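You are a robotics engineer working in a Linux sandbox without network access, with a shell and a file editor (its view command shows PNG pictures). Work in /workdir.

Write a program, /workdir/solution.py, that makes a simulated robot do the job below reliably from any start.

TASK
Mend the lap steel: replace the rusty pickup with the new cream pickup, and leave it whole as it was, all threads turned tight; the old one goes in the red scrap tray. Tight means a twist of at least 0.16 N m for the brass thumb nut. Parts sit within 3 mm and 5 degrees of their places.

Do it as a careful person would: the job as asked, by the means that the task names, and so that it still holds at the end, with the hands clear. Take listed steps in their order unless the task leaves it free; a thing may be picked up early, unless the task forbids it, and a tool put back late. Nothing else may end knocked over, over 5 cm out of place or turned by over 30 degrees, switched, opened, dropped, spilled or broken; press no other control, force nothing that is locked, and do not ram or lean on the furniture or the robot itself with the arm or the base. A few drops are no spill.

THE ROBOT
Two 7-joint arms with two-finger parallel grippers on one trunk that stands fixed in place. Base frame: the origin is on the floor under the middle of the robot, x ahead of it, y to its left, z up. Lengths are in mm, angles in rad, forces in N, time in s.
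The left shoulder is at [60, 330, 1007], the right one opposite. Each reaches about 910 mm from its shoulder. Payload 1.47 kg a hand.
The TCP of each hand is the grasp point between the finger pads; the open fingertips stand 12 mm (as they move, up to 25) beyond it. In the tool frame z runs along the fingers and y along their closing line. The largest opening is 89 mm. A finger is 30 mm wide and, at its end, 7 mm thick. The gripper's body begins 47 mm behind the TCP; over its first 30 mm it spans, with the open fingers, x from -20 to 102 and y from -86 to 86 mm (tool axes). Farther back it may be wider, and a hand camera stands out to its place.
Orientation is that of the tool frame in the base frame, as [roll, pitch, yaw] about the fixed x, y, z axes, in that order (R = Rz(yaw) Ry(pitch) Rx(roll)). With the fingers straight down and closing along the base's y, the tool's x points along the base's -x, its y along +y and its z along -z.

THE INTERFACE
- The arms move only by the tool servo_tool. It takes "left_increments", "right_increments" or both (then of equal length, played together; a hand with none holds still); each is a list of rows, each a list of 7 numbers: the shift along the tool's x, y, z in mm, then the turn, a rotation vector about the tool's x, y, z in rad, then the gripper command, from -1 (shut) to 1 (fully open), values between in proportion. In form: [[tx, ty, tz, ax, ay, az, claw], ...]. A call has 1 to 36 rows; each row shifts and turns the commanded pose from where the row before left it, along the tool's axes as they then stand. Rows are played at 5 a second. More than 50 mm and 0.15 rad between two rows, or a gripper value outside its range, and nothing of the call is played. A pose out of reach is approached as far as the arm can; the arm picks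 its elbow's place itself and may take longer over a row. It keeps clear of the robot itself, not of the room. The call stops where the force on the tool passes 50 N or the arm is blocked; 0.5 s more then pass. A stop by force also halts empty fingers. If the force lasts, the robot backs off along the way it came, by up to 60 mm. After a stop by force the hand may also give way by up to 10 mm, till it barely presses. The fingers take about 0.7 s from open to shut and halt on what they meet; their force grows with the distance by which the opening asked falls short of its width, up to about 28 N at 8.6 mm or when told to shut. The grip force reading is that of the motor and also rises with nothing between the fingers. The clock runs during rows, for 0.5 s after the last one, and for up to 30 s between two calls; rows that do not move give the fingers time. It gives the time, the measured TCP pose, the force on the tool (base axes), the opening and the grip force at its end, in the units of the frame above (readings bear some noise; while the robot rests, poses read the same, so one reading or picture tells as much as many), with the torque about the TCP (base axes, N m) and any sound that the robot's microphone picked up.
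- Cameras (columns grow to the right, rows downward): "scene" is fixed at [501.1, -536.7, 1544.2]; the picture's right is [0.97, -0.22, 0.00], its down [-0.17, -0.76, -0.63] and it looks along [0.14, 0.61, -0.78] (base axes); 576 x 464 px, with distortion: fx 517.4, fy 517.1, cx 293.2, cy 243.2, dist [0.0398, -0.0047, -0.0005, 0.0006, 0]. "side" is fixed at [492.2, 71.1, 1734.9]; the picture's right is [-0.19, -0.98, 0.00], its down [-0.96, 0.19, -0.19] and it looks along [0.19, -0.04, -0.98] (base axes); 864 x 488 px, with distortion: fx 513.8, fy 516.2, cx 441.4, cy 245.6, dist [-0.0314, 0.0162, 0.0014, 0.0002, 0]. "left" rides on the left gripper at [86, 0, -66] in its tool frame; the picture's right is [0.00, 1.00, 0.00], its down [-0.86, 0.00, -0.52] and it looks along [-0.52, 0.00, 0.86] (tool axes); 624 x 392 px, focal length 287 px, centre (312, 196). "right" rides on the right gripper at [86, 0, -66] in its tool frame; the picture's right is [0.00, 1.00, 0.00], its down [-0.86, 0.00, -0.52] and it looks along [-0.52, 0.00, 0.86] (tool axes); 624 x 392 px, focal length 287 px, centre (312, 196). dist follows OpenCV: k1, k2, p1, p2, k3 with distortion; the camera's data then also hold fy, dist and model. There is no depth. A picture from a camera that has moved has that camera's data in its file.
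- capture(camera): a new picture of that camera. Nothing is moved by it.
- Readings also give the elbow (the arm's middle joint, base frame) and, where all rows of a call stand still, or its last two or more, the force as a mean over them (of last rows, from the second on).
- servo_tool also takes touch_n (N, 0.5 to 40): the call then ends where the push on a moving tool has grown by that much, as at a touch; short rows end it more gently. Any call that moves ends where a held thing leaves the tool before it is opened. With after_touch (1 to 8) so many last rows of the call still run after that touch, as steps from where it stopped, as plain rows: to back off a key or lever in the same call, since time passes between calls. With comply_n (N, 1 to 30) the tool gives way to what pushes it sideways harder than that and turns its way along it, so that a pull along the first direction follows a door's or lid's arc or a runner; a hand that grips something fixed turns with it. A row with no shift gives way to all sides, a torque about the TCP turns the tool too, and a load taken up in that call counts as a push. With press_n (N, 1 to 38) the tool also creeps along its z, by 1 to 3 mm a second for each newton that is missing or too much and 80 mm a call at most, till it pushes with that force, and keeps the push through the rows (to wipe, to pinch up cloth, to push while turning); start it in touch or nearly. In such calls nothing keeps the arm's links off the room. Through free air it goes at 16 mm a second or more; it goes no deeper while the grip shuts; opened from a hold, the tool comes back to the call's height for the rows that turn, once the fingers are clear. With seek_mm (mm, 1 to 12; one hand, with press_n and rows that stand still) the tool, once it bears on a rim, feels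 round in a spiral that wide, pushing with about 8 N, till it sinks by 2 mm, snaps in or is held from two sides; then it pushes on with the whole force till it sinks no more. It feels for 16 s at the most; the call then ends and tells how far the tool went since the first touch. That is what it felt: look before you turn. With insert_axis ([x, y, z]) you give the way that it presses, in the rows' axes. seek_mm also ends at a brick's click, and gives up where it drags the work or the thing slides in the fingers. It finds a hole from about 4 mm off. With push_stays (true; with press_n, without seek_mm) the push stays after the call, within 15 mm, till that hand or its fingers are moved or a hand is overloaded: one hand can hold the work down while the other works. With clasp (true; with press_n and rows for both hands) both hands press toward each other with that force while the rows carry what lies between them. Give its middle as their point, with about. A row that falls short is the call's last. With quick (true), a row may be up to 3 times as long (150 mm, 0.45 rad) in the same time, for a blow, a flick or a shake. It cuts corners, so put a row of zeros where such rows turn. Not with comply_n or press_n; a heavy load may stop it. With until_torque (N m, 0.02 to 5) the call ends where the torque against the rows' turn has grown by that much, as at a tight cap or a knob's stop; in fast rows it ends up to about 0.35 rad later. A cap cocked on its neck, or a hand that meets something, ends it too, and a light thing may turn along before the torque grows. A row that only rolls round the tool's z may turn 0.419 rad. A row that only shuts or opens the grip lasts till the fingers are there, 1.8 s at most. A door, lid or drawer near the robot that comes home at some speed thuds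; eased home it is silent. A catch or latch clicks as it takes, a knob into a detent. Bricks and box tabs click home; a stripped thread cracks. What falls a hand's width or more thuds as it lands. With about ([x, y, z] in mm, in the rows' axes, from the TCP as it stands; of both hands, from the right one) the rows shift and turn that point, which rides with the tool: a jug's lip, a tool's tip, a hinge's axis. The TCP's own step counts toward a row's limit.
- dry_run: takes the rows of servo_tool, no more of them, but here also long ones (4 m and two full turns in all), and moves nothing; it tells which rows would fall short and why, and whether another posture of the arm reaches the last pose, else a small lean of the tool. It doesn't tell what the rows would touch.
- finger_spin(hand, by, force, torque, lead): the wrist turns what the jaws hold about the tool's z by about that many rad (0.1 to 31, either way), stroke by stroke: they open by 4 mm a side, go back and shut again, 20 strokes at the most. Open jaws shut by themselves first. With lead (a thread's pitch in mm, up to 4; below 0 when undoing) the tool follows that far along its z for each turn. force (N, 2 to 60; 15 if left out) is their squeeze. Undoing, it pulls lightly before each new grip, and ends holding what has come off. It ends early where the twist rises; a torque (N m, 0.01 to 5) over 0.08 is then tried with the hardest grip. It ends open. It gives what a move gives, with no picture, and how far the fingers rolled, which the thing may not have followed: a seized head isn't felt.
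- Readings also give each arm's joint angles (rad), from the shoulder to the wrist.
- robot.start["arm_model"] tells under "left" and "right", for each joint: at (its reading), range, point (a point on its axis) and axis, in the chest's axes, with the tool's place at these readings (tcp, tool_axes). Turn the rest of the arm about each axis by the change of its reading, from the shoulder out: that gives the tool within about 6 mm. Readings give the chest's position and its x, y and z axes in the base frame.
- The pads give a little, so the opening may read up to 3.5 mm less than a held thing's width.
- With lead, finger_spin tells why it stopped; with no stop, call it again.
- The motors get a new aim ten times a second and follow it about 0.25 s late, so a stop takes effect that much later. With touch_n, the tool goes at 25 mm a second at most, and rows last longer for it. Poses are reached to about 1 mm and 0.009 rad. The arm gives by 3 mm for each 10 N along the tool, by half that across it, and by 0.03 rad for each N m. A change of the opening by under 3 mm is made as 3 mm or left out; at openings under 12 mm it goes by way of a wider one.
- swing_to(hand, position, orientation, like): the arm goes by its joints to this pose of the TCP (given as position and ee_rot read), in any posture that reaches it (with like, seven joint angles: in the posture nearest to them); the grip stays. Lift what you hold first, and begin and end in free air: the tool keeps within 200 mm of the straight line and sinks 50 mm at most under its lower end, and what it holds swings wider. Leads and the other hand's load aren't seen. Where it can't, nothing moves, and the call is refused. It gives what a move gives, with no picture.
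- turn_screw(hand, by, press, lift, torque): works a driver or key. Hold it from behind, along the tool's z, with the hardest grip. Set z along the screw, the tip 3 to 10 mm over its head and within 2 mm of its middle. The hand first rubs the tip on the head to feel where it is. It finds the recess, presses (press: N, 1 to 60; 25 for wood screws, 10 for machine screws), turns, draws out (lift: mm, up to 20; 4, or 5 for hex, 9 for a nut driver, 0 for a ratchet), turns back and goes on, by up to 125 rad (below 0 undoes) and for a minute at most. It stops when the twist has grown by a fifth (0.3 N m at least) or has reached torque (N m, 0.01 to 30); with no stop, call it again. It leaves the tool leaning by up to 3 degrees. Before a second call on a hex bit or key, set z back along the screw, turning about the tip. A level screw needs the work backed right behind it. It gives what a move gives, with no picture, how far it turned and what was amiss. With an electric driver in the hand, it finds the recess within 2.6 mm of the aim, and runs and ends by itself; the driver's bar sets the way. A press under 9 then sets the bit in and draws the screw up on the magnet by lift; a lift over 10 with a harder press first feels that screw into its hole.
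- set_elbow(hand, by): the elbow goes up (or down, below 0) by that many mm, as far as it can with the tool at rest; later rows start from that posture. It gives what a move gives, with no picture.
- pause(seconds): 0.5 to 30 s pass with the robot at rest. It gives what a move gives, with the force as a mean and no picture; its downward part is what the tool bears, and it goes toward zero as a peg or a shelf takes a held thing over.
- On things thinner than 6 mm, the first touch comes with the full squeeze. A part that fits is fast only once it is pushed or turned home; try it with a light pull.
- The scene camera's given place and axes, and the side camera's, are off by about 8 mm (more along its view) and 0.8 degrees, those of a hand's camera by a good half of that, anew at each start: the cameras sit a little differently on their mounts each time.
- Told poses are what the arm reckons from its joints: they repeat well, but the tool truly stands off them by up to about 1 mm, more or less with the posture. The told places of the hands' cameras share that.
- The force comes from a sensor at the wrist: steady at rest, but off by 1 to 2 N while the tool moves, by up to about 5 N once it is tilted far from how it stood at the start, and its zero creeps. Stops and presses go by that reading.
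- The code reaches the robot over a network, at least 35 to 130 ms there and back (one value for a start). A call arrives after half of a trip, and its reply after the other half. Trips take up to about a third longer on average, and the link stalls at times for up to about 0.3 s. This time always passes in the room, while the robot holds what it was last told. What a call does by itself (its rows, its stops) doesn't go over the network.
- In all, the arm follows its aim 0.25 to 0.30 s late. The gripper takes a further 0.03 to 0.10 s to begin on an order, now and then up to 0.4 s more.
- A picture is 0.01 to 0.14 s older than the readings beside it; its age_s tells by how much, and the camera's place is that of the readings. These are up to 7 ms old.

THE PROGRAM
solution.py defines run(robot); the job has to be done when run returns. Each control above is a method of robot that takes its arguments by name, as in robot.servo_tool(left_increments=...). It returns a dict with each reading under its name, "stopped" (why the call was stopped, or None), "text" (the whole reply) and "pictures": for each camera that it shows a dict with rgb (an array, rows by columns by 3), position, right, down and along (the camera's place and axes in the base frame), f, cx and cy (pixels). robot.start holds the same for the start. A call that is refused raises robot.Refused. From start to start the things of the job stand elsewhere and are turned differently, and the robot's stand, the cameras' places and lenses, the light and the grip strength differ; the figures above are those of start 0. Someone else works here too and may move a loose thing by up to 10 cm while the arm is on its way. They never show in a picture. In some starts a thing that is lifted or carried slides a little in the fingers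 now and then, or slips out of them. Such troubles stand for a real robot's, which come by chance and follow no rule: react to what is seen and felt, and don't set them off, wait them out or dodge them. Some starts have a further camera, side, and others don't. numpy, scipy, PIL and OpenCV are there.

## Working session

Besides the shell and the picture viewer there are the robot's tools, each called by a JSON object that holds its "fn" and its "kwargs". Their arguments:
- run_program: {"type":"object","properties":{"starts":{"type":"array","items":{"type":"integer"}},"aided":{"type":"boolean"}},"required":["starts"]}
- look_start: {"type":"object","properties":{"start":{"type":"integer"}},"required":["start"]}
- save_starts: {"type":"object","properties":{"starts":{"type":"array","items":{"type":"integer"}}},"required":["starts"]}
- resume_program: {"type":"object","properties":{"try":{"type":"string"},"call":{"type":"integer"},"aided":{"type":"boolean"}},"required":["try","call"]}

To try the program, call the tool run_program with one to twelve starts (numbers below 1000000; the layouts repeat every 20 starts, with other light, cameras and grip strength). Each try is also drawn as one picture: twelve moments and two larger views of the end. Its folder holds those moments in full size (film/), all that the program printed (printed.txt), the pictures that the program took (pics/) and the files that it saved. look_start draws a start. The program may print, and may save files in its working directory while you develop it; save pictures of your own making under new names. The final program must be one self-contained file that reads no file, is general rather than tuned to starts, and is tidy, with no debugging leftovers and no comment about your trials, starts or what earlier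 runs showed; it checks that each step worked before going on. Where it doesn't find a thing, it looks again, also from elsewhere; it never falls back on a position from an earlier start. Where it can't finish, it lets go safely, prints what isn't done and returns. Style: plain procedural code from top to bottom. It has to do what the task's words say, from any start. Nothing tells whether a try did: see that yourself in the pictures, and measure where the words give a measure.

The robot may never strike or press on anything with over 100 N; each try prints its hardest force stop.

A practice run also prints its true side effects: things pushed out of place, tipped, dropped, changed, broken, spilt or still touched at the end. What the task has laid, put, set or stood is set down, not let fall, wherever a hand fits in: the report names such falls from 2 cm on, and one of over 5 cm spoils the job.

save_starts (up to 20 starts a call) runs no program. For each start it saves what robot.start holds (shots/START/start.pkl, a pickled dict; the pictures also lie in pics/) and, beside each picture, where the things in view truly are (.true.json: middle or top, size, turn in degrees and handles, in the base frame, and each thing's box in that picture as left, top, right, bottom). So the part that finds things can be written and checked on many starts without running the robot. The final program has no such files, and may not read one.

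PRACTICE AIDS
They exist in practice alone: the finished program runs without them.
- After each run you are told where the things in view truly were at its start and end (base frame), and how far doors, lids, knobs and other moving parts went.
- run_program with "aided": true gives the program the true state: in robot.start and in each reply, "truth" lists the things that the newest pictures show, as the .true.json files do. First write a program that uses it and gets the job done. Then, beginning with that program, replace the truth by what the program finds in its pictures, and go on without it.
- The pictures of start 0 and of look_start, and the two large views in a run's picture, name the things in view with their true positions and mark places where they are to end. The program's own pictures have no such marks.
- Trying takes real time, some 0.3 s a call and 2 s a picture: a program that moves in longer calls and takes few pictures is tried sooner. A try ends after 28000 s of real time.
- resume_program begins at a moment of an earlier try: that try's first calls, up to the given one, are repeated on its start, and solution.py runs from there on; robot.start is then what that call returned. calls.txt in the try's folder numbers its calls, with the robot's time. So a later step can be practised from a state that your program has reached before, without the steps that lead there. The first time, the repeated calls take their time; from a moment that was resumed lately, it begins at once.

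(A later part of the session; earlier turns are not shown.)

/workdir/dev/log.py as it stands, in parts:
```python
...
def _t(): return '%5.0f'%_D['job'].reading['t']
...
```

{"fn": "run_program", "kwargs": {"starts": [1,3,5,8,9,10,11,13], "aided": true}}

```text
start 1: the program ran to its end; ended at 636 s after 176 calls; force stops 0; side effects: none; picture: runs/021_start1/film.png
truly, at the start (base frame, mm): new cream pickup middle [569.0, -168.0, 751.0], turned -10.0 degrees; chrome hand rest middle [735.0, 100.0, 794.0], turned -90.0 degrees; brass thumb nut middle [671.0, 100.0, 803.0], turned -90.0 degrees; rusty pickup middle [735.0, 100.0, 783.0], turned -90.0 degrees; scrap top [595.0, -300.0, 744.0], turned -90.0 degrees; red scrap tray middle [595.0, -300.0, 755.0], turned -90.0 degrees
truly, at the end (base frame, mm): new cream pickup middle [735.0, 99.0, 783.0], turned 90.0 degrees; chrome hand rest middle [735.0, 99.0, 794.0], turned -90.0 degrees; brass thumb nut middle [670.0, 99.0, 803.0], turned 61.0 degrees; rusty pickup middle [594.0, -299.0, 755.0], turned 0.0 degrees; scrap top [595.0, -300.0, 744.0], turned -90.0 degrees; red scrap tray middle [595.0, -300.0, 755.0], turned -90.0 degrees
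OWER nut gap 0.0 aside [-0.1  0.4]
  473 SPIN {'by': 3, 'lead': 1, 'torque': 0.24} [ 670.6  100.1  839.6 -179.6    0.2  -72.6] 3.002 op 35.6 None
  473 LOOK 35 left centre_on_nut
       fit guitar [735.2  99.5 781.8  -0.   -0.1  -0.5] moved 0.4 sup 0.98 merit 375 marks 0.99 col 0.79 
       fit nut [671.  100.  789.3   0.1   0.2  -0.5] moved 0.5 sup 0.91 merit 69 marks -1.00 col 0.83 | true [671.0, 100.0, 789.0] -86.0 0
  536 SPIN {'by': 31, 'lead': 1, 'torque': 0.24} [671.1 100.2 835.4 179.8   0.5 167. ] 17.802 op 35.6 None
  536 LOOK 36 left centre_on_nut
       fit guitar [735.1  99.3 782.    0.    0.   -0.3] moved 0.2 sup 0.87 merit 376 marks 0.78 col 0.90 
       fit nut [671.2  99.5 786.4  -0.1  -0.2  -0.3] moved 0.6 sup 0.94 merit 74 marks -1.00 col 0.86 | true [671.0, 100.0, 787.0] -27.0 0
  597 SPIN {'by': 31, 'lead': 1, 'torque': 0.24} [671.4  99.5 834.2 179.1   0.6 166.8] 15.708 op 35.6 None
  597 LOOK 37 left centre_on_nut
       fit guitar [735.1  99.  781.9   0.1   0.1  -0.3] moved 0.4 sup 0.87 merit 375 marks 0.84 col 0.90 
       fit nut [671.3  99.2 783.8  -0.1  -0.1  -0.3] moved 1.0 sup 0.93 merit 73 marks -1.00 col 0.87 | true [671.0, 99.0, 784.0] 154.0 0
  620 SPIN {'by': 31, 'lead': 1, 'torque': 0.24} [ 670.5   98.9  833.2  179.9    0.3 -108.7] 1.484 op 35.6 the twist at the wrist rose to the torque asked for
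  620 LOOK 38 left centre_on_nut
       fit guitar [735.1  99.4 781.7  -0.1   0.3  -0.2] moved 0.5 sup 0.99 merit 392 marks 0.99 col 0.89 
       fit nut [671.   99.8 783.6   0.1  -0.   -0.2] moved 0.4 sup 0.93 merit 74 marks -1.00 col 0.86 | true [670.0, 99.0, 784.0] 61.0 0
  623 set_jaws left [670.9 100.5 833.4] F [ 2.2 -1.3 -0.2] Mz -0.02 op 23.7 27.8 j7 -1.4  
  624 holds_twist left [671.  100.5 833.4] F [ 0.  -0.2 -0.2] Mz 0.23 op 23.7 28.3 j7 -1.4  
  626 set_jaws left [670.9 100.5 833.3] F [ 0.3  0.2 -0.5] Mz 0.01 op 40.5 0.1 j7 -1.4  
  631 LOOK 39 left look_at
       fit guitar [734.9  99.4 782.1  -0.2   0.2  -0.3] moved 0.5 sup 0.99 merit 587 marks 0.98 col 0.68 
       fit nut [670.9  99.6 784.3  -0.2   0.3  -0.3] moved 0.2 sup 0.88 merit 38 marks -1.00 col 0.80 | true [670.0, 99.0, 784.0] 61.0 0
       fit guitar [734.9  99.4 782.2  -0.2   0.2  -0.3] moved 0.0 sup 1.00 merit 592 marks 0.99 col 0.68 
       fit hand rest [734.9  99.2 782.1  -0.2   0.2  -0.3] moved 0.2 sup 0.92 merit 167 marks 0.67 col 0.96 | true [735.0, 99.0, 782.0] -90.0 0
The lap steel is mended.
  631 STEP clear the hands
  636 STEP clear the hands

start 3: the program ran to its end; ended at 631 s after 167 calls; force stops 0; side effects: none; picture: runs/021_start3/film.png
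truly, at the start (base frame, mm): new cream pickup middle [558.0, 149.0, 751.0], turned -78.0 degrees; chrome hand rest middle [735.0, 200.0, 794.0], turned -90.0 degrees; brass thumb nut middle [671.0, 200.0, 803.0], turned -90.0 degrees; rusty pickup middle [735.0, 200.0, 783.0], turned -90.0 degrees; scrap top [595.0, -200.0, 744.0], turned -90.0 degrees; red scrap tray middle [595.0, -200.0, 755.0], turned -90.0 degrees
truly, at the end (base frame, mm): new cream pickup middle [734.0, 200.0, 783.0], turned -90.0 degrees; chrome hand rest middle [734.0, 200.0, 794.0], turned -90.0 degrees; brass thumb nut middle [670.0, 200.0, 803.0], turned -117.0 degrees; scrap top [595.0, -200.0, 744.0], turned -90.0 degrees; red scrap tray middle [595.0, -200.0, 755.0], turned -90.0 degrees

       fit nut [671.2 200.1 789.2   0.1  -0.3  -0.2] moved 0.4 sup 0.95 merit 80 marks -1.00 col 0.88 | true [671.0, 200.0, 789.0] 97.0 0
  516 SPIN {'by': 31, 'lead': 1, 'torque': 0.24} [671.  200.3 836.2 179.9   0.1 166.2] 15.882 op 35.5 None
  516 LOOK 33 left centre_on_nut
       fit guitar [734.7 200.  782.    0.3  -0.1  -0.1] moved 0.4 sup 0.90 merit 419 marks 0.84 col 0.89 
       fit nut [671.  200.1 786.8   0.2  -0.2  -0.1] moved 0.3 sup 0.97 merit 81 marks -1.00 col 0.87 | true [671.0, 200.0, 787.0] -93.0 0
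  578 SPIN {'by': 31, 'lead': 1, 'torque': 0.24} [670.4 199.8 834.4 179.4   0.4 166.6] 15.708 op 35.5 None
  578 LOOK 34 left centre_on_nut
       fit guitar [734.6 199.6 782.    0.3  -0.1  -0.1] moved 0.4 sup 0.90 merit 415 marks 0.87 col 0.89 
       fit nut [670.8 199.7 784.3   0.   -0.2  -0.1] moved 0.6 sup 0.92 merit 76 marks -1.00 col 0.87 | true [671.0, 200.0, 784.0] 87.0 0
  611 SPIN {'by': 31, 'lead': 1, 'torque': 0.24} [ 670.5  199.9  833.3 -180.     0.3  -36.2] 3.176 op 35.5 the twist at the wrist rose to the torque asked for
  611 LOOK 35 left centre_on_nut
       fit guitar [733.7 200.  781.8   0.   -0.1  -0.3] moved 1.0 sup 0.99 merit 436 marks 1.00 col 0.79 
       fit nut [669.5 200.3 783.9  -0.2   0.2  -0.3] moved 0.2 sup 0.88 merit 67 marks -1.00 col 0.79 | true [670.0, 200.0, 784.0] -116.0 0
  615 set_jaws left [669.4 200.6 833.5] F [ 0.1  0.6 -0.4] Mz 0.11 op 23.6 27.4 j7 -0.4  
  616 holds_twist left [669.4 200.6 833.5] F [ 0.1  0.3 -0.3] Mz 0.16 op 23.6 27.6 j7 -0.4  
  618 holds_twist left [669.4 200.6 833.5] F [-0.1  0.1 -0.3] Mz 0.19 op 23.6 28.2 j7 -0.4  
  619 holds_twist left [669.4 200.6 833.5] F [ 0.2 -0.2 -0.7] Mz 0.14 op 23.6 27.7 j7 -0.4  
  621 holds_twist left [669.4 200.6 833.5] F [-0.3  0.6 -0.6] Mz 0.24 op 23.6 28.1 j7 -0.4  
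  623 set_jaws left [669.4 200.6 833.5] F [-0.3  0.6 -0.6] Mz 0.01 op 40.5 0.1 j7 -0.4  
  626 LOOK 36 left look_at
       fit guitar [734.5 200.4 782.1  -0.1  -0.   -0.1] moved 0.9 sup 0.99 merit 656 marks 0.99 col 0.72 
       fit nut [670.5 200.3 784.   -0.1  -0.   -0.1] moved 0.3 sup 0.89 merit 43 marks -1.00 col 0.78 | true [670.0, 200.0, 784.0] -117.0 0
       fit guitar [734.5 200.4 782.1  -0.2  -0.   -0.1] moved 0.1 sup 0.99 merit 650 marks 0.97 col 0.72 
       fit hand rest [734.4 200.1 782.1  -0.2  -0.   -0.2] moved 0.3 sup 0.97 merit 188 marks 0.83 col 0.98 | true [734.0, 200.0, 782.0] -90.0 0
The lap steel is mended.
  626 STEP clear the hands
  631 STEP clear the hands

start 5: the program ran to its end; ended at 577 s after 152 calls; force stops 0; side effects: none; picture: runs/021_start5/film.png
truly, at the start (base frame, mm): new cream pickup middle [574.0, 178.0, 751.0], turned 2.0 degrees; chrome hand rest middle [735.0, 250.0, 794.0], turned -90.0 degrees; brass thumb nut middle [671.0, 250.0, 803.0], turned -90.0 degrees; rusty pickup middle [735.0, 250.0, 783.0], turned -90.0 degrees; scrap top [595.0, -150.0, 744.0], turned -90.0 degrees; red scrap tray middle [595.0, -150.0, 755.0], turned -90.0 degrees; lap steel guitar middle [735.0, -31.0, 768.0], turned -90.0 degrees
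truly, at the end (base frame, mm): new cream pickup middle [736.0, 250.0, 783.0], turned 90.0 degrees; chrome hand rest middle [736.0, 250.0, 794.0], turned -90.0 degrees; brass thumb nut middle [671.0, 250.0, 803.0], turned -113.0 degrees; rusty pickup middle [595.0, -151.0, 755.0], turned 180.0 degrees; scrap top [595.0, -150.0, 744.0], turned -90.0 degrees; red scrap tray middle [595.0, -150.0, 755.0], turned -90.0 degrees
51.   838.9 -179.8    0.5 -179.2] 3.002 op 35.7 None
  409 LOOK 30 left centre_on_nut
       fit guitar [736.  250.2 781.4   0.2  -0.2  -0.2] moved 0.7 sup 0.92 merit 432 marks 0.93 col 0.90 
       fit nut [672.2 250.2 788.6   0.1  -0.3  -0.2] moved 0.6 sup 0.94 merit 82 marks -1.00 col 0.88 | true [671.0, 250.0, 789.0] 100.0 0
  469 SPIN {'by': 31, 'lead': 1, 'torque': 0.24} [671.2 250.5 834.9 179.7  -1.  170.7] 15.882 op 35.3 None
  469 LOOK 31 left centre_on_nut
       fit guitar [735.9 250.  781.4   0.2  -0.2  -0.1] moved 0.3 sup 0.92 merit 463 marks 0.96 col 0.89 
       fit nut [672.1 249.9 786.1   0.1  -0.4  -0.1] moved 0.8 sup 0.97 merit 88 marks -1.00 col 0.86 | true [671.0, 250.0, 787.0] -90.0 0
  529 SPIN {'by': 31, 'lead': 1, 'torque': 0.24} [670.8 250.1 832.7 179.4  -0.6 170.4] 15.708 op 35.7 None
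  529 LOOK 32 left centre_on_nut
       fit guitar [735.5 250.  781.6   0.3  -0.2  -0.1] moved 0.4 sup 0.91 merit 444 marks 0.95 col 0.89 
       fit nut [671.7 249.9 783.9   0.1  -0.5  -0.1] moved 0.6 sup 0.95 merit 85 marks -1.00 col 0.87 | true [671.0, 250.0, 784.0] 90.0 0
  562 SPIN {'by': 31, 'lead': 1, 'torque': 0.24} [671.  250.5 833.7 179.9  -0.2 -37. ] 3.176 op 35.7 the twist at the wrist rose to the torque asked for
  562 LOOK 33 left centre_on_nut
       fit guitar [735.3 250.3 781.6   0.   -0.2  -0.3] moved 0.3 sup 0.99 merit 433 marks 1.00 col 0.77 
       fit nut [671.1 250.5 783.7  -0.2   0.2  -0.3] moved 0.6 sup 0.90 merit 75 marks -1.00 col 0.79 | true [671.0, 250.0, 784.0] -113.0 0
  565 set_jaws left [671.  250.5 833.7] F [-1.2  0.2  1.3] Mz -0.07 op 23.5 27.6 j7 -0.5  
  566 holds_twist left [671.1 250.3 833.7] F [-2.3  0.2  3.6] Mz 0.17 op 23.5 27.7 j7 -0.5  
  567 holds_twist left [671.1 250.3 833.7] F [-0.6  0.   3. ] Mz 0.22 op 23.5 28.4 j7 -0.5  
  569 set_jaws left [670.9 250.2 833.4] F [-0.2  0.3  0.2] Mz 0.0 op 40.7 0.1 j7 -0.5  
  572 LOOK 34 left look_at
       fit guitar [735.5 250.3 781.8  -0.1  -0.   -0.1] moved 0.3 sup 0.99 merit 689 marks 1.00 col 0.72 
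       fit nut [671.5 250.2 783.7  -0.1  -0.   -0.1] moved 0.2 sup 0.83 merit 38 marks -1.00 col 0.76 | true [671.0, 250.0, 784.0] -113.0 0
       fit guitar [735.5 250.4 781.8  -0.2   0.   -0.1] moved 0.1 sup 0.98 merit 683 marks 0.98 col 0.72 
       fit hand rest [735.8 250.  781.8  -0.2   0.   -0.4] moved 0.5 sup 0.94 merit 184 marks 0.69 col 0.97 | true [736.0, 250.0, 782.0] -90.0 0
The lap steel is mended.
  572 STEP clear the hands
  577 STEP clear the hands

start 8: the program ran to its end; ended at 613 s after 169 calls; force stops 0; side effects: none; picture: runs/021_start8/film.png
truly, at the start (base frame, mm): new cream pickup middle [585.0, 116.0, 751.0], turned -42.0 degrees; chrome hand rest middle [735.0, 150.0, 794.0], turned -90.0 degrees; brass thumb nut middle [671.0, 150.0, 803.0], turned -90.0 degrees; rusty pickup middle [735.0, 150.0, 783.0], turned -90.0 degrees; scrap top [595.0, -250.0, 744.0], turned -90.0 degrees; red scrap tray middle [595.0, -250.0, 755.0], turned -90.0 degrees; lap steel guitar middle [735.0, -132.0, 768.0], turned -90.0 degrees
truly, at the end (base frame, mm): new cream pickup middle [734.0, 149.0, 783.0], turned -90.0 degrees; chrome hand rest middle [734.0, 148.0, 794.0], turned -90.0 degrees; brass thumb nut middle [670.0, 148.0, 803.0], turned 62.0 degrees; rusty pickup middle [597.0, -250.0, 755.0], turned 0.0 degrees; scrap top [595.0, -250.0, 744.0], turned -90.0 degrees; red scrap tray middle [595.0, -250.0, 755.0], turned -90.0 degrees
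5 col 0.89 
       fit nut [670.8 149.3 788.9   0.   -0.2  -0.3] moved 0.5 sup 0.96 merit 87 marks -1.00 col 0.87 | true [670.0, 150.0, 789.0] -86.0 0
  503 SPIN {'by': 31, 'lead': 1, 'torque': 0.24} [670.3 149.2 837.4 179.3  -0.4 160.5] 15.882 op 35.5 None
  503 LOOK 34 left centre_on_nut
       fit guitar [734.2 148.8 781.4   0.2  -0.   -0.2] moved 0.7 sup 0.87 merit 416 marks 0.76 col 0.88 
       fit nut [670.4 149.  786.2   0.   -0.1  -0.2] moved 1.7 sup 0.93 merit 80 marks -1.00 col 0.84 | true [670.0, 149.0, 787.0] 83.0 0
  573 SPIN {'by': 31, 'lead': 1, 'torque': 0.24} [670.2 148.7 831.9 179.4  -0.7 170.5] 18.675 op 35.3 None
  573 LOOK 35 left centre_on_nut
       fit guitar [734.  148.2 781.2   0.2  -0.1  -0.2] moved 0.7 sup 0.91 merit 467 marks 0.95 col 0.89 
       fit nut [670.2 148.2 783.2   0.1  -0.3  -0.2] moved 0.3 sup 0.96 merit 86 marks -1.00 col 0.87 | true [670.0, 149.0, 784.0] 93.0 0
  594 SPIN {'by': 31, 'lead': 1, 'torque': 0.24} [670.  148.4 833.2 179.9  -0.2 -38.2] 0.367 op 35.5 the twist at the wrist rose to the torque asked for
  594 LOOK 36 left centre_on_nut
       fit guitar [732.9 149.2 781.2  -0.   -0.   -0.4] moved 1.5 sup 0.97 merit 403 marks 1.00 col 0.78 
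       fit nut [668.7 149.6 783.4  -0.2   0.3  -0.4] moved 0.3 sup 0.93 merit 80 marks -1.00 col 0.79 | true [670.0, 148.0, 784.0] 63.0 0
  597 set_jaws left [668.5 149.6 833. ] F [-1.  -1.5 -0.6] Mz 0.01 op 23.5 28.7 j7 -0.3  
  599 holds_twist left [668.5 149.6 833. ] F [-0.5 -1.4 -1.3] Mz 0.21 op 23.5 28.4 j7 -0.3  
  600 holds_twist left [668.5 149.6 833. ] F [-0.3 -1.3 -1. ] Mz 0.15 op 23.5 27.6 j7 -0.3  
  601 holds_twist left [668.5 149.6 833. ] F [-0.9 -0.6 -0.8] Mz 0.2 op 23.5 28.0 j7 -0.4  
  603 holds_twist left [668.5 149.7 833. ] F [-1.1 -0.6 -0.4] Mz 0.28 op 23.5 27.9 j7 -0.4  
  605 set_jaws left [668.5 149.7 833. ] F [-0.2 -1.  -1. ] Mz 0.01 op 40.8 0.0 j7 -0.4  
  608 LOOK 37 left look_at
       fit guitar [733.1 148.8 781.6  -0.3  -0.   -0.1] moved 0.6 sup 1.00 merit 616 marks 0.99 col 0.71 
       fit nut [669.2 148.9 783.6  -0.3  -0.   -0.1] moved 0.1 sup 0.88 merit 43 marks -1.00 col 0.76 | true [670.0, 148.0, 784.0] 62.0 0
       fit guitar [733.1 148.9 781.7  -0.4  -0.   -0.1] moved 0.1 sup 1.00 merit 611 marks 0.98 col 0.71 
       fit hand rest [733.4 148.7 781.6  -0.4  -0.   -0. ] moved 0.4 sup 0.94 merit 187 marks 0.85 col 0.97 | true [734.0, 148.0, 782.0] -90.0 0
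The lap steel is mended.
  608 STEP clear the hands
  613 STEP clear the hands

start 9: the program ran to its end; ended at 607 s after 165 calls; force stops 0; side effects: none; picture: runs/021_start9/film.png
truly, at the start (base frame, mm): new cream pickup middle [556.0, 56.0, 751.0], turned 34.0 degrees; chrome hand rest middle [735.0, 200.0, 794.0], turned -90.0 degrees; brass thumb nut middle [671.0, 200.0, 803.0], turned -90.0 degrees; rusty pickup middle [735.0, 200.0, 783.0], turned -90.0 degrees; scrap top [595.0, -200.0, 744.0], turned -90.0 degrees; red scrap tray middle [595.0, -200.0, 755.0], turned -90.0 degrees
truly, at the end (base frame, mm): new cream pickup middle [736.0, 200.0, 783.0], turned 90.0 degrees; chrome hand rest middle [736.0, 200.0, 794.0], turned -90.0 degrees; brass thumb nut middle [671.0, 200.0, 803.0], turned -116.0 degrees; scrap top [595.0, -200.0, 744.0], turned -90.0 degrees; red scrap tray middle [595.0, -200.0, 755.0], turned -90.0 degrees
1.2  838.2 -179.9    0.5  176.4] 3.002 op 35.5 None
  436 LOOK 32 left centre_on_nut
       fit guitar [735.6 201.6 781.9   0.1  -0.2   0.5] moved 0.5 sup 0.91 merit 443 marks 0.92 col 0.90 
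       fit nut [671.9 200.9 789.1  -0.1  -0.2   0.5] moved 0.5 sup 0.97 merit 88 marks -1.00 col 0.87 | true [671.0, 200.0, 789.0] 97.0 0
  496 SPIN {'by': 31, 'lead': 1, 'torque': 0.24} [ 671.7  201.6  836.9 -180.     0.5  176.3] 15.708 op 35.5 None
  496 LOOK 33 left centre_on_nut
       fit guitar [735.8 202.1 781.9   0.1  -0.2   0.5] moved 0.5 sup 0.92 merit 452 marks 0.95 col 0.90 
       fit nut [671.9 201.4 786.6  -0.1  -0.3   0.5] moved 0.9 sup 0.97 merit 84 marks -1.00 col 0.87 | true [671.0, 201.0, 787.0] -82.0 0
  557 SPIN {'by': 31, 'lead': 1, 'torque': 0.24} [670.9 201.3 833.5 179.7   1.  175.8] 15.708 op 35.5 None
  557 LOOK 34 left centre_on_nut
       fit guitar [735.8 201.9 781.8   0.1  -0.2   0.5] moved 0.2 sup 0.91 merit 447 marks 0.94 col 0.90 
       fit nut [672.  201.2 784.   -0.1  -0.4   0.5] moved 0.3 sup 0.96 merit 84 marks -1.00 col 0.87 | true [671.0, 200.0, 784.0] 97.0 0
  591 SPIN {'by': 31, 'lead': 1, 'torque': 0.24} [671.1 201.2 831.5 180.    0.3  23. ] 3.613 op 35.5 the twist at the wrist rose to the torque asked for
  591 LOOK 35 left centre_on_nut
       fit guitar [735.6 201.  783.1  -0.   -0.2   0.4] moved 1.7 sup 0.98 merit 462 marks 1.00 col 0.70 
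       fit nut [671.4 200.7 784.5  -0.2  -0.2   0.4] moved 0.6 sup 0.88 merit 72 marks -1.00 col 0.77 | true [671.0, 200.0, 784.0] -116.0 0
  594 set_jaws left [671.7 201.  834.5] F [-1.   3.1  0.2] Mz 0.15 op 24.0 28.3 j7 0.6  
  595 holds_twist left [671.7 201.1 834.5] F [-2.4  2.8  0.7] Mz 0.17 op 24.0 27.9 j7 0.6  
  597 holds_twist left [671.7 201.  834.5] F [-2.7  3.4  1.2] Mz 0.25 op 24.0 27.8 j7 0.6  
  598 set_jaws left [671.8 200.6 834.3] F [-0.1  0.7  0.4] Mz 0.01 op 40.8 0.0 j7 0.5  
  602 LOOK 36 left look_at
       fit guitar [735.4 201.  782.   -0.2  -0.1   0.5] moved 1.2 sup 1.00 merit 605 marks 1.00 col 0.72 
       fit nut [671.5 200.2 783.8  -0.2  -0.1   0.5] moved 0.2 sup 0.83 merit 35 marks -1.00 col 0.77 | true [671.0, 200.0, 784.0] -116.0 0
       fit guitar [735.4 201.1 782.   -0.3  -0.1   0.6] moved 0.1 sup 1.00 merit 608 marks 1.00 col 0.72 
       fit hand rest [735.7 200.5 781.9  -0.3  -0.1   0.6] moved 0.6 sup 0.97 merit 199 marks 0.92 col 0.99 | true [736.0, 200.0, 782.0] -90.0 0
The lap steel is mended.
  602 STEP clear the hands
  607 STEP clear the hands

start 10: the program ran to its end; ended at 630 s after 175 calls; force stops 0; side effects: none; picture: runs/021_start10/film.png
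truly, at the start (base frame, mm): new cream pickup middle [554.0, 128.0, 751.0], turned -34.0 degrees; chrome hand rest middle [735.0, 200.0, 794.0], turned -90.0 degrees; brass thumb nut middle [671.0, 200.0, 803.0], turned -90.0 degrees; rusty pickup middle [735.0, 200.0, 783.0], turned -90.0 degrees; scrap top [595.0, -200.0, 744.0], turned -90.0 degrees; red scrap tray middle [595.0, -200.0, 755.0], turned -90.0 degrees; lap steel guitar middle [735.0, -82.0, 768.0], turned -90.0 degrees
truly, at the end (base frame, mm): new cream pickup middle [732.0, 199.0, 783.0], turned -90.0 degrees; chrome hand rest middle [732.0, 199.0, 794.0], turned -90.0 degrees; brass thumb nut middle [667.0, 198.0, 803.0], turned -113.0 degrees; rusty pickup middle [594.0, -200.0, 755.0], turned 0.0 degrees; scrap top [595.0, -200.0, 744.0], turned -90.0 degrees; red scrap tray middle [595.0, -200.0, 755.0], turned -90.0 degrees
marks 0.98 col 0.89 
       fit nut [671.6 199.6 787.    0.1  -0.3  -0.2] moved 0.3 sup 0.94 merit 82 marks -1.00 col 0.86 | true [671.0, 199.0, 787.0] -93.0 0
  582 SPIN {'by': 31, 'lead': 1, 'torque': 0.24} [671.8 199.2 833.9 179.    0.4 175.8] 18.675 op 35.5 None
  582 LOOK 35 left centre_on_nut
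       fit guitar [735.7 199.5 781.8   0.2  -0.2  -0.2] moved 0.3 sup 0.93 merit 454 marks 0.98 col 0.91 
       fit nut [671.7 199.5 783.9   0.   -0.3  -0.2] moved 0.6 sup 0.96 merit 84 marks -1.00 col 0.87 | true [671.0, 199.0, 784.0] -83.0 0
  603 SPIN {'by': 31, 'lead': 1, 'torque': 0.24} [671.8 199.4 833.6 179.9   0.3 -31.2] 0.367 op 35.5 the twist at the wrist rose to the torque asked for
  603 LOOK 36 left centre_on_nut
       fit guitar [736.  199.7 782.4   0.1  -0.2  -0.4] moved 0.7 sup 0.97 merit 434 marks 0.99 col 0.74 
       fit nut [671.9 200.1 784.3  -0.2   0.   -0.4] moved 0.2 sup 0.85 merit 64 marks -1.00 col 0.77 | true [671.0, 199.0, 784.0] -110.0 0
  606 set_jaws left [671.1 199.9 833.2] F [-1.9 -1.6 -0.2] Mz 0.01 op 23.7 27.4 j7 -0.3  
  607 holds_twist left [671.3 199.9 833.2] F [-2.3 -1.3 -0.3] Mz 0.18 op 23.7 28.0 j7 -0.3  
  609 holds_twist left [671.4 199.8 833.2] F [-2.5 -1.7 -0.4] Mz 0.13 op 23.7 28.3 j7 -0.3  
  610 holds_twist left [671.4 199.8 833.2] F [-1.3 -2.  -0.2] Mz 0.16 op 23.7 27.8 j7 -0.3  
  611 holds_twist left [671.5 199.8 833.2] F [-2.  -2.2  0. ] Mz 0.15 op 23.7 28.4 j7 -0.3  
  613 holds_twist left [671.5 199.8 833.2] F [ 1.9 -1.5  0. ] Mz 0.2 op 23.7 28.3 j7 -0.4  
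  615 holds_twist left [671.5 199.8 833.2] F [ 0.2 -1.1  0.1] Mz 0.09 op 23.7 27.4 j7 -0.4  
  617 holds_twist left [671.5 199.8 833.2] F [ 1.2 -0.9 -1.6] Mz 0.2 op 23.7 28.0 j7 -0.4  
  619 holds_twist left [671.5 199.7 833.2] F [ 0.4 -1.  -3.8] Mz 0.21 op 23.7 28.0 j7 -0.4  
  622 set_jaws left [671.2 200.4 833.6] F [ 0.1 -0.5 -0.2] Mz 0.0 op 40.3 0.0 j7 -0.4  
  625 LOOK 37 left look_at
       fit guitar [732.1 199.  782.4  -0.   -0.2   0.1] moved 4.0 sup 0.98 merit 623 marks 0.95 col 0.73 
       fit nut [668.2 198.8 784.1  -0.   -0.2   0.1] moved 0.1 sup 0.82 merit 35 marks -1.00 col 0.75 | true [667.0, 198.0, 784.0] -113.0 0
       fit guitar [732.1 199.  782.4  -0.1  -0.2   0.2] moved 0.1 sup 0.98 merit 623 marks 0.95 col 0.73 
       fit hand rest [732.4 199.5 782.3  -0.1  -0.2   0.2] moved 0.6 sup 0.98 merit 196 marks 0.83 col 0.97 | true [732.0, 199.0, 782.0] -90.0 0
The lap steel is mended.
  625 STEP clear the hands
  630 STEP clear the hands

start 11: the program ran to its end; ended at 625 s after 172 calls; force stops 0; side effects: none; picture: runs/021_start11/film.png
truly, at the start (base frame, mm): new cream pickup middle [574.0, -128.0, 751.0], turned -173.0 degrees; chrome hand rest middle [735.0, 100.0, 794.0], turned -90.0 degrees; brass thumb nut middle [671.0, 100.0, 803.0], turned -90.0 degrees; rusty pickup middle [735.0, 100.0, 783.0], turned -90.0 degrees; scrap top [595.0, -300.0, 744.0], turned -90.0 degrees; red scrap tray middle [595.0, -300.0, 755.0], turned -90.0 degrees; lap steel guitar middle [735.0, -182.0, 768.0], turned -90.0 degrees
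truly, at the end (base frame, mm): new cream pickup middle [735.0, 100.0, 783.0], turned -90.0 degrees; chrome hand rest middle [736.0, 100.0, 794.0], turned -90.0 degrees; brass thumb nut middle [671.0, 100.0, 803.0], turned -119.0 degrees; rusty pickup middle [595.0, -301.0, 755.0], turned 0.0 degrees; scrap top [595.0, -300.0, 744.0], turned -90.0 degrees; red scrap tray middle [595.0, -300.0, 755.0], turned -90.0 degrees
       fit nut [669.7 100.3 789.7  -0.    0.5  -0.5] moved 0.2 sup 0.89 merit 74 marks -1.00 col 0.81 | true [671.0, 100.0, 789.0] 94.0 0
  521 SPIN {'by': 31, 'lead': 1, 'torque': 0.24} [670.3  99.6 837.  179.9   0.2 167.1] 17.802 op 35.6 None
  521 LOOK 34 left centre_on_nut
       fit guitar [734.9  99.5 782.    0.1   0.1  -0.4] moved 1.1 sup 0.91 merit 477 marks 0.87 col 0.89 
       fit nut [671.1  99.7 787.   -0.1  -0.1  -0.4] moved 0.6 sup 0.94 merit 82 marks -1.00 col 0.86 | true [671.0, 100.0, 787.0] 155.0 0
  582 SPIN {'by': 31, 'lead': 1, 'torque': 0.24} [ 669.8   99.7  835.3 -179.8    0.1  166.1] 15.708 op 35.6 None
  582 LOOK 35 left centre_on_nut
       fit guitar [734.9  99.3 781.9   0.2   0.1  -0.3] moved 0.2 sup 0.92 merit 485 marks 0.94 col 0.89 
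       fit nut [671.   99.6 784.3  -0.   -0.   -0.3] moved 1.5 sup 0.94 merit 81 marks -1.00 col 0.86 | true [671.0, 100.0, 784.0] -26.0 0
  606 SPIN {'by': 31, 'lead': 1, 'torque': 0.24} [669.8 100.3 833.  179.5   0.1 -46.2] 1.501 op 35.6 the twist at the wrist rose to the torque asked for
  606 LOOK 36 left centre_on_nut
       fit guitar [733.5 100.2 781.7  -0.    0.1  -0.7] moved 1.6 sup 0.97 merit 354 marks 1.00 col 0.79 
       fit nut [669.2 100.8 784.1  -0.1   0.6  -0.7] moved 0.4 sup 0.89 merit 75 marks -1.00 col 0.78 | true [671.0, 100.0, 784.0] -118.0 0
  609 set_jaws left [669.1 100.9 833.7] F [-0.1 -1.1 -0.5] Mz 0.08 op 23.9 27.9 j7 -0.4  
  610 holds_twist left [669.2 100.9 833.7] F [-2.2 -1.6  0.1] Mz 0.16 op 23.9 27.7 j7 -0.4  
  612 holds_twist left [669.2 100.8 833.7] F [ 0.1 -1.4 -0.2] Mz 0.18 op 23.9 28.4 j7 -0.4  
  613 holds_twist left [669.2 100.9 833.7] F [ 0.5 -1.   0. ] Mz 0.15 op 23.9 28.1 j7 -0.4  
  614 holds_twist left [669.3 100.9 833.7] F [-0.2 -0.5  0.1] Mz 0.28 op 23.9 27.5 j7 -0.4  
  616 set_jaws left [669.3 100.9 833.7] F [ 0.2 -0.6  0. ] Mz 0.01 op 40.7 0.1 j7 -0.4  
  620 LOOK 37 left look_at
       fit guitar [734.   99.5 782.3  -0.2   0.2  -0.4] moved 1.0 sup 1.00 merit 612 marks 1.00 col 0.67 
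       fit nut [670.   99.8 784.5  -0.2   0.2  -0.4] moved 0.1 sup 0.85 merit 39 marks -1.00 col 0.78 | true [671.0, 100.0, 784.0] -119.0 0
       fit guitar [734.   99.6 782.4  -0.3   0.2  -0.3] moved 0.1 sup 1.00 merit 612 marks 1.00 col 0.68 
       fit hand rest [734.3  99.5 782.3  -0.3   0.2  -0.5] moved 0.3 sup 0.92 merit 176 marks 0.77 col 0.95 | true [736.0, 100.0, 782.0] -90.0 0
The lap steel is mended.
  620 STEP clear the hands
  625 STEP clear the hands

start 13: the program ran to its end; ended at 681 s after 212 calls; force stops 0; side effects: none; picture: runs/021_start13/film.png
truly, at the start (base frame, mm): new cream pickup middle [564.0, 176.0, 751.0], turned -26.0 degrees; chrome hand rest middle [735.0, 300.0, 794.0], turned -90.0 degrees; brass thumb nut middle [671.0, 300.0, 803.0], turned -90.0 degrees; rusty pickup middle [735.0, 300.0, 783.0], turned -90.0 degrees; scrap top [595.0, -100.0, 744.0], turned -90.0 degrees; red scrap tray middle [595.0, -100.0, 755.0], turned -90.0 degrees
truly, at the end (base frame, mm): new cream pickup middle [735.0, 300.0, 783.0], turned -90.0 degrees; chrome hand rest middle [735.0, 300.0, 794.0], turned -90.0 degrees; brass thumb nut middle [671.0, 300.0, 803.0], turned 29.0 degrees; rusty pickup middle [595.0, -102.0, 755.0], turned -180.0 degrees; scrap top [595.0, -100.0, 744.0], turned -90.0 degrees
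0 col 0.87 | true [671.0, 300.0, 789.0] -117.0 0
  566 SPIN {'by': 31, 'lead': 1, 'torque': 0.24} [670.6 299.2 837.3 180.    0.1 174.8] 15.882 op 35.5 None
  566 LOOK 44 left centre_on_nut
       fit guitar [735.1 298.7 781.7   0.1  -0.1  -0. ] moved 0.4 sup 0.92 merit 431 marks 0.98 col 0.89 
       fit nut [671.3 298.6 786.6  -0.   -0.3  -0. ] moved 1.2 sup 0.97 merit 85 marks -1.00 col 0.86 | true [671.0, 300.0, 787.0] 53.0 0
  627 SPIN {'by': 31, 'lead': 1, 'torque': 0.24} [671.3 299.5 834.  179.9   0.1 174.7] 15.708 op 35.5 None
  627 LOOK 45 left centre_on_nut
       fit guitar [735.5 299.2 781.8   0.1  -0.2  -0.1] moved 0.6 sup 0.92 merit 433 marks 1.00 col 0.89 
       fit nut [671.7 299.  784.1  -0.   -0.3  -0.1] moved 0.5 sup 0.99 merit 89 marks -1.00 col 0.87 | true [671.0, 300.0, 784.0] -128.0 0
  660 SPIN {'by': 31, 'lead': 1, 'torque': 0.24} [ 671.2  299.3  831.9 -180.     0.   -25.8] 3.194 op 35.2 the twist at the wrist rose to the torque asked for
  660 LOOK 46 left centre_on_nut
       fit guitar [735.  299.2 782.    0.1  -0.2  -0.2] moved 0.6 sup 1.00 merit 406 marks 1.00 col 0.72 
       fit nut [670.9 299.6 783.9  -0.2   0.1  -0.2] moved 0.2 sup 0.91 merit 75 marks -1.00 col 0.80 | true [671.0, 300.0, 784.0] 30.0 0
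  664 set_jaws left [671.1 299.4 833.4] F [ 1.  -0.2  0.4] Mz 0.0 op 23.6 28.2 j7 -0.4  
  665 holds_twist left [671.1 299.4 833.4] F [-0.3 -0.6  0.5] Mz 0.08 op 23.6 28.1 j7 -0.4  
  666 holds_twist left [671.1 299.4 833.4] F [-0.3 -0.5  0.7] Mz 0.14 op 23.6 27.6 j7 -0.4  
  668 holds_twist left [671.1 299.4 833.4] F [ 0.1 -0.8  0.5] Mz 0.13 op 23.6 27.9 j7 -0.4  
  669 holds_twist left [671.1 299.4 833.4] F [-1.8 -0.4  1.4] Mz 0.18 op 23.6 28.3 j7 -0.4  
  671 holds_twist left [671.1 299.4 833.4] F [-0.8 -0.2  0.5] Mz 0.26 op 23.6 27.8 j7 -0.4  
  673 set_jaws left [671.1 299.4 833.4] F [-0.2  0.   0.4] Mz -0.01 op 40.8 0.1 j7 -0.4  
  676 LOOK 47 left look_at
       fit guitar [735.2 299.3 782.2  -0.   -0.1  -0.1] moved 0.3 sup 0.97 merit 611 marks 0.94 col 0.73 
       fit nut [671.3 299.4 784.   -0.   -0.1  -0.1] moved 0.1 sup 0.85 merit 39 marks -1.00 col 0.78 | true [671.0, 300.0, 784.0] 29.0 0
       fit guitar [735.2 299.3 782.2  -0.1  -0.1  -0.1] moved 0.0 sup 0.97 merit 609 marks 0.95 col 0.73 
       fit hand rest [735.7 299.  782.2  -0.1  -0.1  -0.3] moved 0.6 sup 0.96 merit 178 marks 0.93 col 0.98 | true [735.0, 300.0, 782.0] -90.0 0
The lap steel is mended.
  676 STEP clear the hands
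  680 STEP clear the hands
```

```bash
cd /workdir; python3 - <<'E'
p='dev/log.py'; s=open(p).read()
s=s.replace("_NAMES=","""import builtins as _bi
_LOG=open('log.txt','w')
def print(*a):
    _bi.print(*a,file=_LOG,flush=True)
    if isinstance(a[0],str) and a[0][:4] in('Coul','Whil','Not ','The ','INJE'): _bi.print(_t(),*a)
_NAMES=""",1)
open(p,'w').write(s)
E
grep -H -E "Could|While|Not done" runs/021*/printed.txt | cut -c1-200; grep -H "LOWER" runs/021*/printed.txt | awk '{print $1,$4,$5,$6,$7,$8,$9,$10,$11}' | sed 's/runs.021_//; s/.printed.txt//' | grep -E "new pickup|hand rest|nut" | column -c 200; for s in 13; do cut -c1-190 runs/021_start$s/printed.txt | awk '/STEP take the hand rest off/{f=1} /STEP screw/{f=0} f' | grep -v -E "fit guitar|SQUARE|set_jaws" | head -90; done
```

```text
runs/021_start13/printed.txt:Could not yet screw the nut tight: the nut slipped from the fingers.
  273 STEP take the hand rest off
  277 LOOK 15 left approach
  286 carry left [734.2 215.5 823.9] F [ 0.1  0.6 -0.4] Mz 0.0 op 35.5 27.7 j7 0.2  
  286 LOOK 16 left put_into
       fit hand rest [734.2 215.  788.4   0.1  -0.5  -0.4] moved 2.4 sup 0.94 merit 202 marks 0.64 col 0.91 | true [734.0, 216.0, 788.0] -90.0 0
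       fit hand rest [734.1 215.  788.   -0.   -0.   -0.3] moved 2.9 sup 0.83 merit 166 marks 0.64 col 0.91 | true [734.0, 216.0, 788.0] -90.0 0
       fit hand rest [734.  215.  787.8  -0.   -0.1  -0.3] moved 3.0 sup 0.91 merit 189 marks 0.64 col 0.92 | true [734.0, 216.0, 788.0] -90.0 0
  289 lower left [736.1 215.3 818.4] F [0.4 0.4 0.2] Mz 0.0 op 35.5 27.8 j7 0.2 stopped in row 8 (left hand): the force on the tool changed  
  289 LOWER hand rest gap 0.9 aside [0.9 0.1]
  293 LOOK 17 left release
       fit hand rest [736.  214.7 782.7  -0.3  -0.6   0.3] moved 0.7 sup 0.96 merit 232 marks 0.75 col 0.93 | true [736.0, 216.0, 782.0] -90.0 0
  293 STEP put the old pickup in the tray
  296 LOOK 18 left approach
  304 carry left [735.5 272.1 828. ] F [ 0.2  0.5 -0.4] Mz 0.0 op 24.0 28.6 j7 0.1  
  308 carry left [605.  271.7 827. ] F [ 0.   0.6 -1.2] Mz 0.0 op 24.0 27.9 j7 0.1  
  317 carry left [595.7 -98.9 815.7] F [ 0.2  0.2 -0.6] Mz 0.0 op 24.0 28.4 j7 -0.8  
  317 LOOK 19 left put_into
       fit old pickup [595.4 -99.2 779.   -0.1  -0.3 -90.6] moved 0.9 sup 1.00 merit 150 marks 1.00 col 0.89 | true [596.0, -98.0, 779.0] 180.0 0
       fit old pickup [595.4 -99.2 779.1  -0.1  -0.3 -90.6] moved 0.8 sup 0.99 merit 148 marks 1.00 col 0.89 | true [596.0, -98.0, 779.0] 180.0 0
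       fit old pickup [595.4 -99.1 779.   -0.2  -0.2 -90.5] moved 1.0 sup 0.98 merit 144 marks 1.00 col 0.89 | true [596.0, -98.0, 779.0] 180.0 0
       fit tray [ 594.7 -101.6  741.    -0.     0.    89.9] moved 2.1 sup 1.00 merit 222 marks -1.00 col 0.87 | true [595.0, -100.0, 740.0] -90.0 0
  323 lower left [ 595.2 -102.9  780.5] F [0.  0.2 0.7] Mz 0.01 op 24.0 28.0 j7 -0.8 stopped in row 13 (left hand): the force on the tool changed 
  323 LOWER old pickup gap -1.1 aside [ 0.4 -0.5]
  327 LOOK 20 left release
       fit tray [ 594.9 -101.4  741.4   -0.     0.2   89.9] moved 0.5 sup 1.00 merit 241 marks -1.00 col 0.78 | true [595.0, -100.0, 740.0] -90.0 0
       fit old pickup [ 595.3 -102.1  743.9   -0.1   -0.3  -89.9] moved 0.2 sup 1.00 merit 181 marks 1.00 col 0.91 | true [595.0, -102.0, 744.0] -180.0 0
  327 STEP fit the new pickup
  334 LOOK 21 left approach
       fit new pickup [559.8 166.1 740.2   0.   -0.   63.8] moved 9.2 sup 0.61 merit 40 marks 0.70 col 0.80 | true [564.0, 176.0, 740.0] -26.0 0
       fit new pickup [563.9 174.6 739.9  -0.   -0.1  64. ] moved 1.1 sup 0.99 merit 184 marks 0.97 col 0.88 | true [564.0, 176.0, 740.0] -26.0 0
  336 LOOK 22 left approach
       fit new pickup [563.9 174.5 739.8  -0.   -0.1  64. ] moved 0.1 sup 0.99 merit 179 marks 0.98 col 0.89 | true [564.0, 176.0, 740.0] -26.0 0
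  346 carry left [604.9 271.3 816.4] F [ 0.4  0.  -0.5] Mz 0.0 op 24.0 27.9 j7 0.1  
  349 carry left [734.8 271.6 827.6] F [ 0.1  0.4 -0.6] Mz 0.0 op 24.0 27.8 j7 0.1  
  351 carry left [734.4 299.3 827.7] F [ 0.2  0.2 -0.3] Mz -0.01 op 24.0 27.9 j7 0.0  
  351 LOOK 23 left put_into
       fit new pickup [736.1 299.4 789.2  -0.2   0.1  -0.3] moved 2.0 sup 0.95 merit 136 marks 0.91 col 0.90 | true [735.0, 300.0, 788.0] -90.0 1
       fit new pickup [735.4 299.4 788.4  -0.3   0.3  -0.2] moved 2.7 sup 0.97 merit 142 marks 0.95 col 0.91 | true [735.0, 300.0, 788.0] -90.0 1
       fit new pickup [735.4 299.4 788.4  -0.3   0.3  -0.2] moved 2.7 sup 0.97 merit 142 marks 0.95 col 0.91 | true [735.0, 300.0, 788.0] -90.0 1
  356 lower left [734.6 299.5 811.6] F [0.1 0.2 0.6] Mz 0.01 op 24.0 27.4 j7 0.0 stopped in row 11 (left hand): the force on the tool changed 
  356 LOWER new pickup gap 1.1 aside [ 0.8 -0.1]
  360 LOOK 24 left release
       fit new pickup [735.8 299.2 772.   -0.1  -0.1  -0.3] moved 0.8 sup 0.96 merit 163 marks 0.95 col 0.94 | true [735.0, 300.0, 772.0] -90.0 0
  360 STEP put the hand rest back
  363 LOOK 25 left approach
       fit hand rest [735.9 214.7 782.7  -0.3  -0.5   0.2] moved 0.1 sup 0.97 merit 236 marks 0.75 col 0.94 | true [736.0, 216.0, 782.0] -90.0 0
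  372 carry left [734.6 299.8 834. ] F [ 0.4 -0.1 -0.6] Mz 0.0 op 35.5 28.0 j7 0.0  
  372 LOOK 26 left put_into
       fit hand rest [735.  299.3 800.2  -0.4  -0.3   0.2] moved 0.6 sup 0.94 merit 202 marks 0.55 col 0.98 | true [735.0, 300.0, 800.0] -90.0 0
       fit hand rest [735.  299.3 800.   -0.4  -0.2   0.2] moved 0.8 sup 0.95 merit 204 marks 0.59 col 0.98 | true [735.0, 300.0, 800.0] -90.0 0
       fit hand rest [735.  299.3 800.1  -0.4  -0.2   0.2] moved 0.6 sup 0.94 merit 203 marks 0.55 col 0.98 | true [735.0, 300.0, 800.0] -90.0 0
  378 lower left [735.  298.8 816.4] F [-0.2  0.1  0.2] Mz 0.01 op 35.5 28.1 j7 0.0 stopped in row 11 (left hand): the force on the tool changed 
  378 LOWER hand rest gap 0.6 aside [-0.1  0.1]
  381 LOOK 27 left release
       fit hand rest [735.3 298.5 782.1  -0.1  -0.1  -0.3] moved 0.6 sup 0.94 merit 223 marks 0.56 col 0.98 | true [736.0, 299.0, 782.0] -90.0 0bash: column: command not found
```

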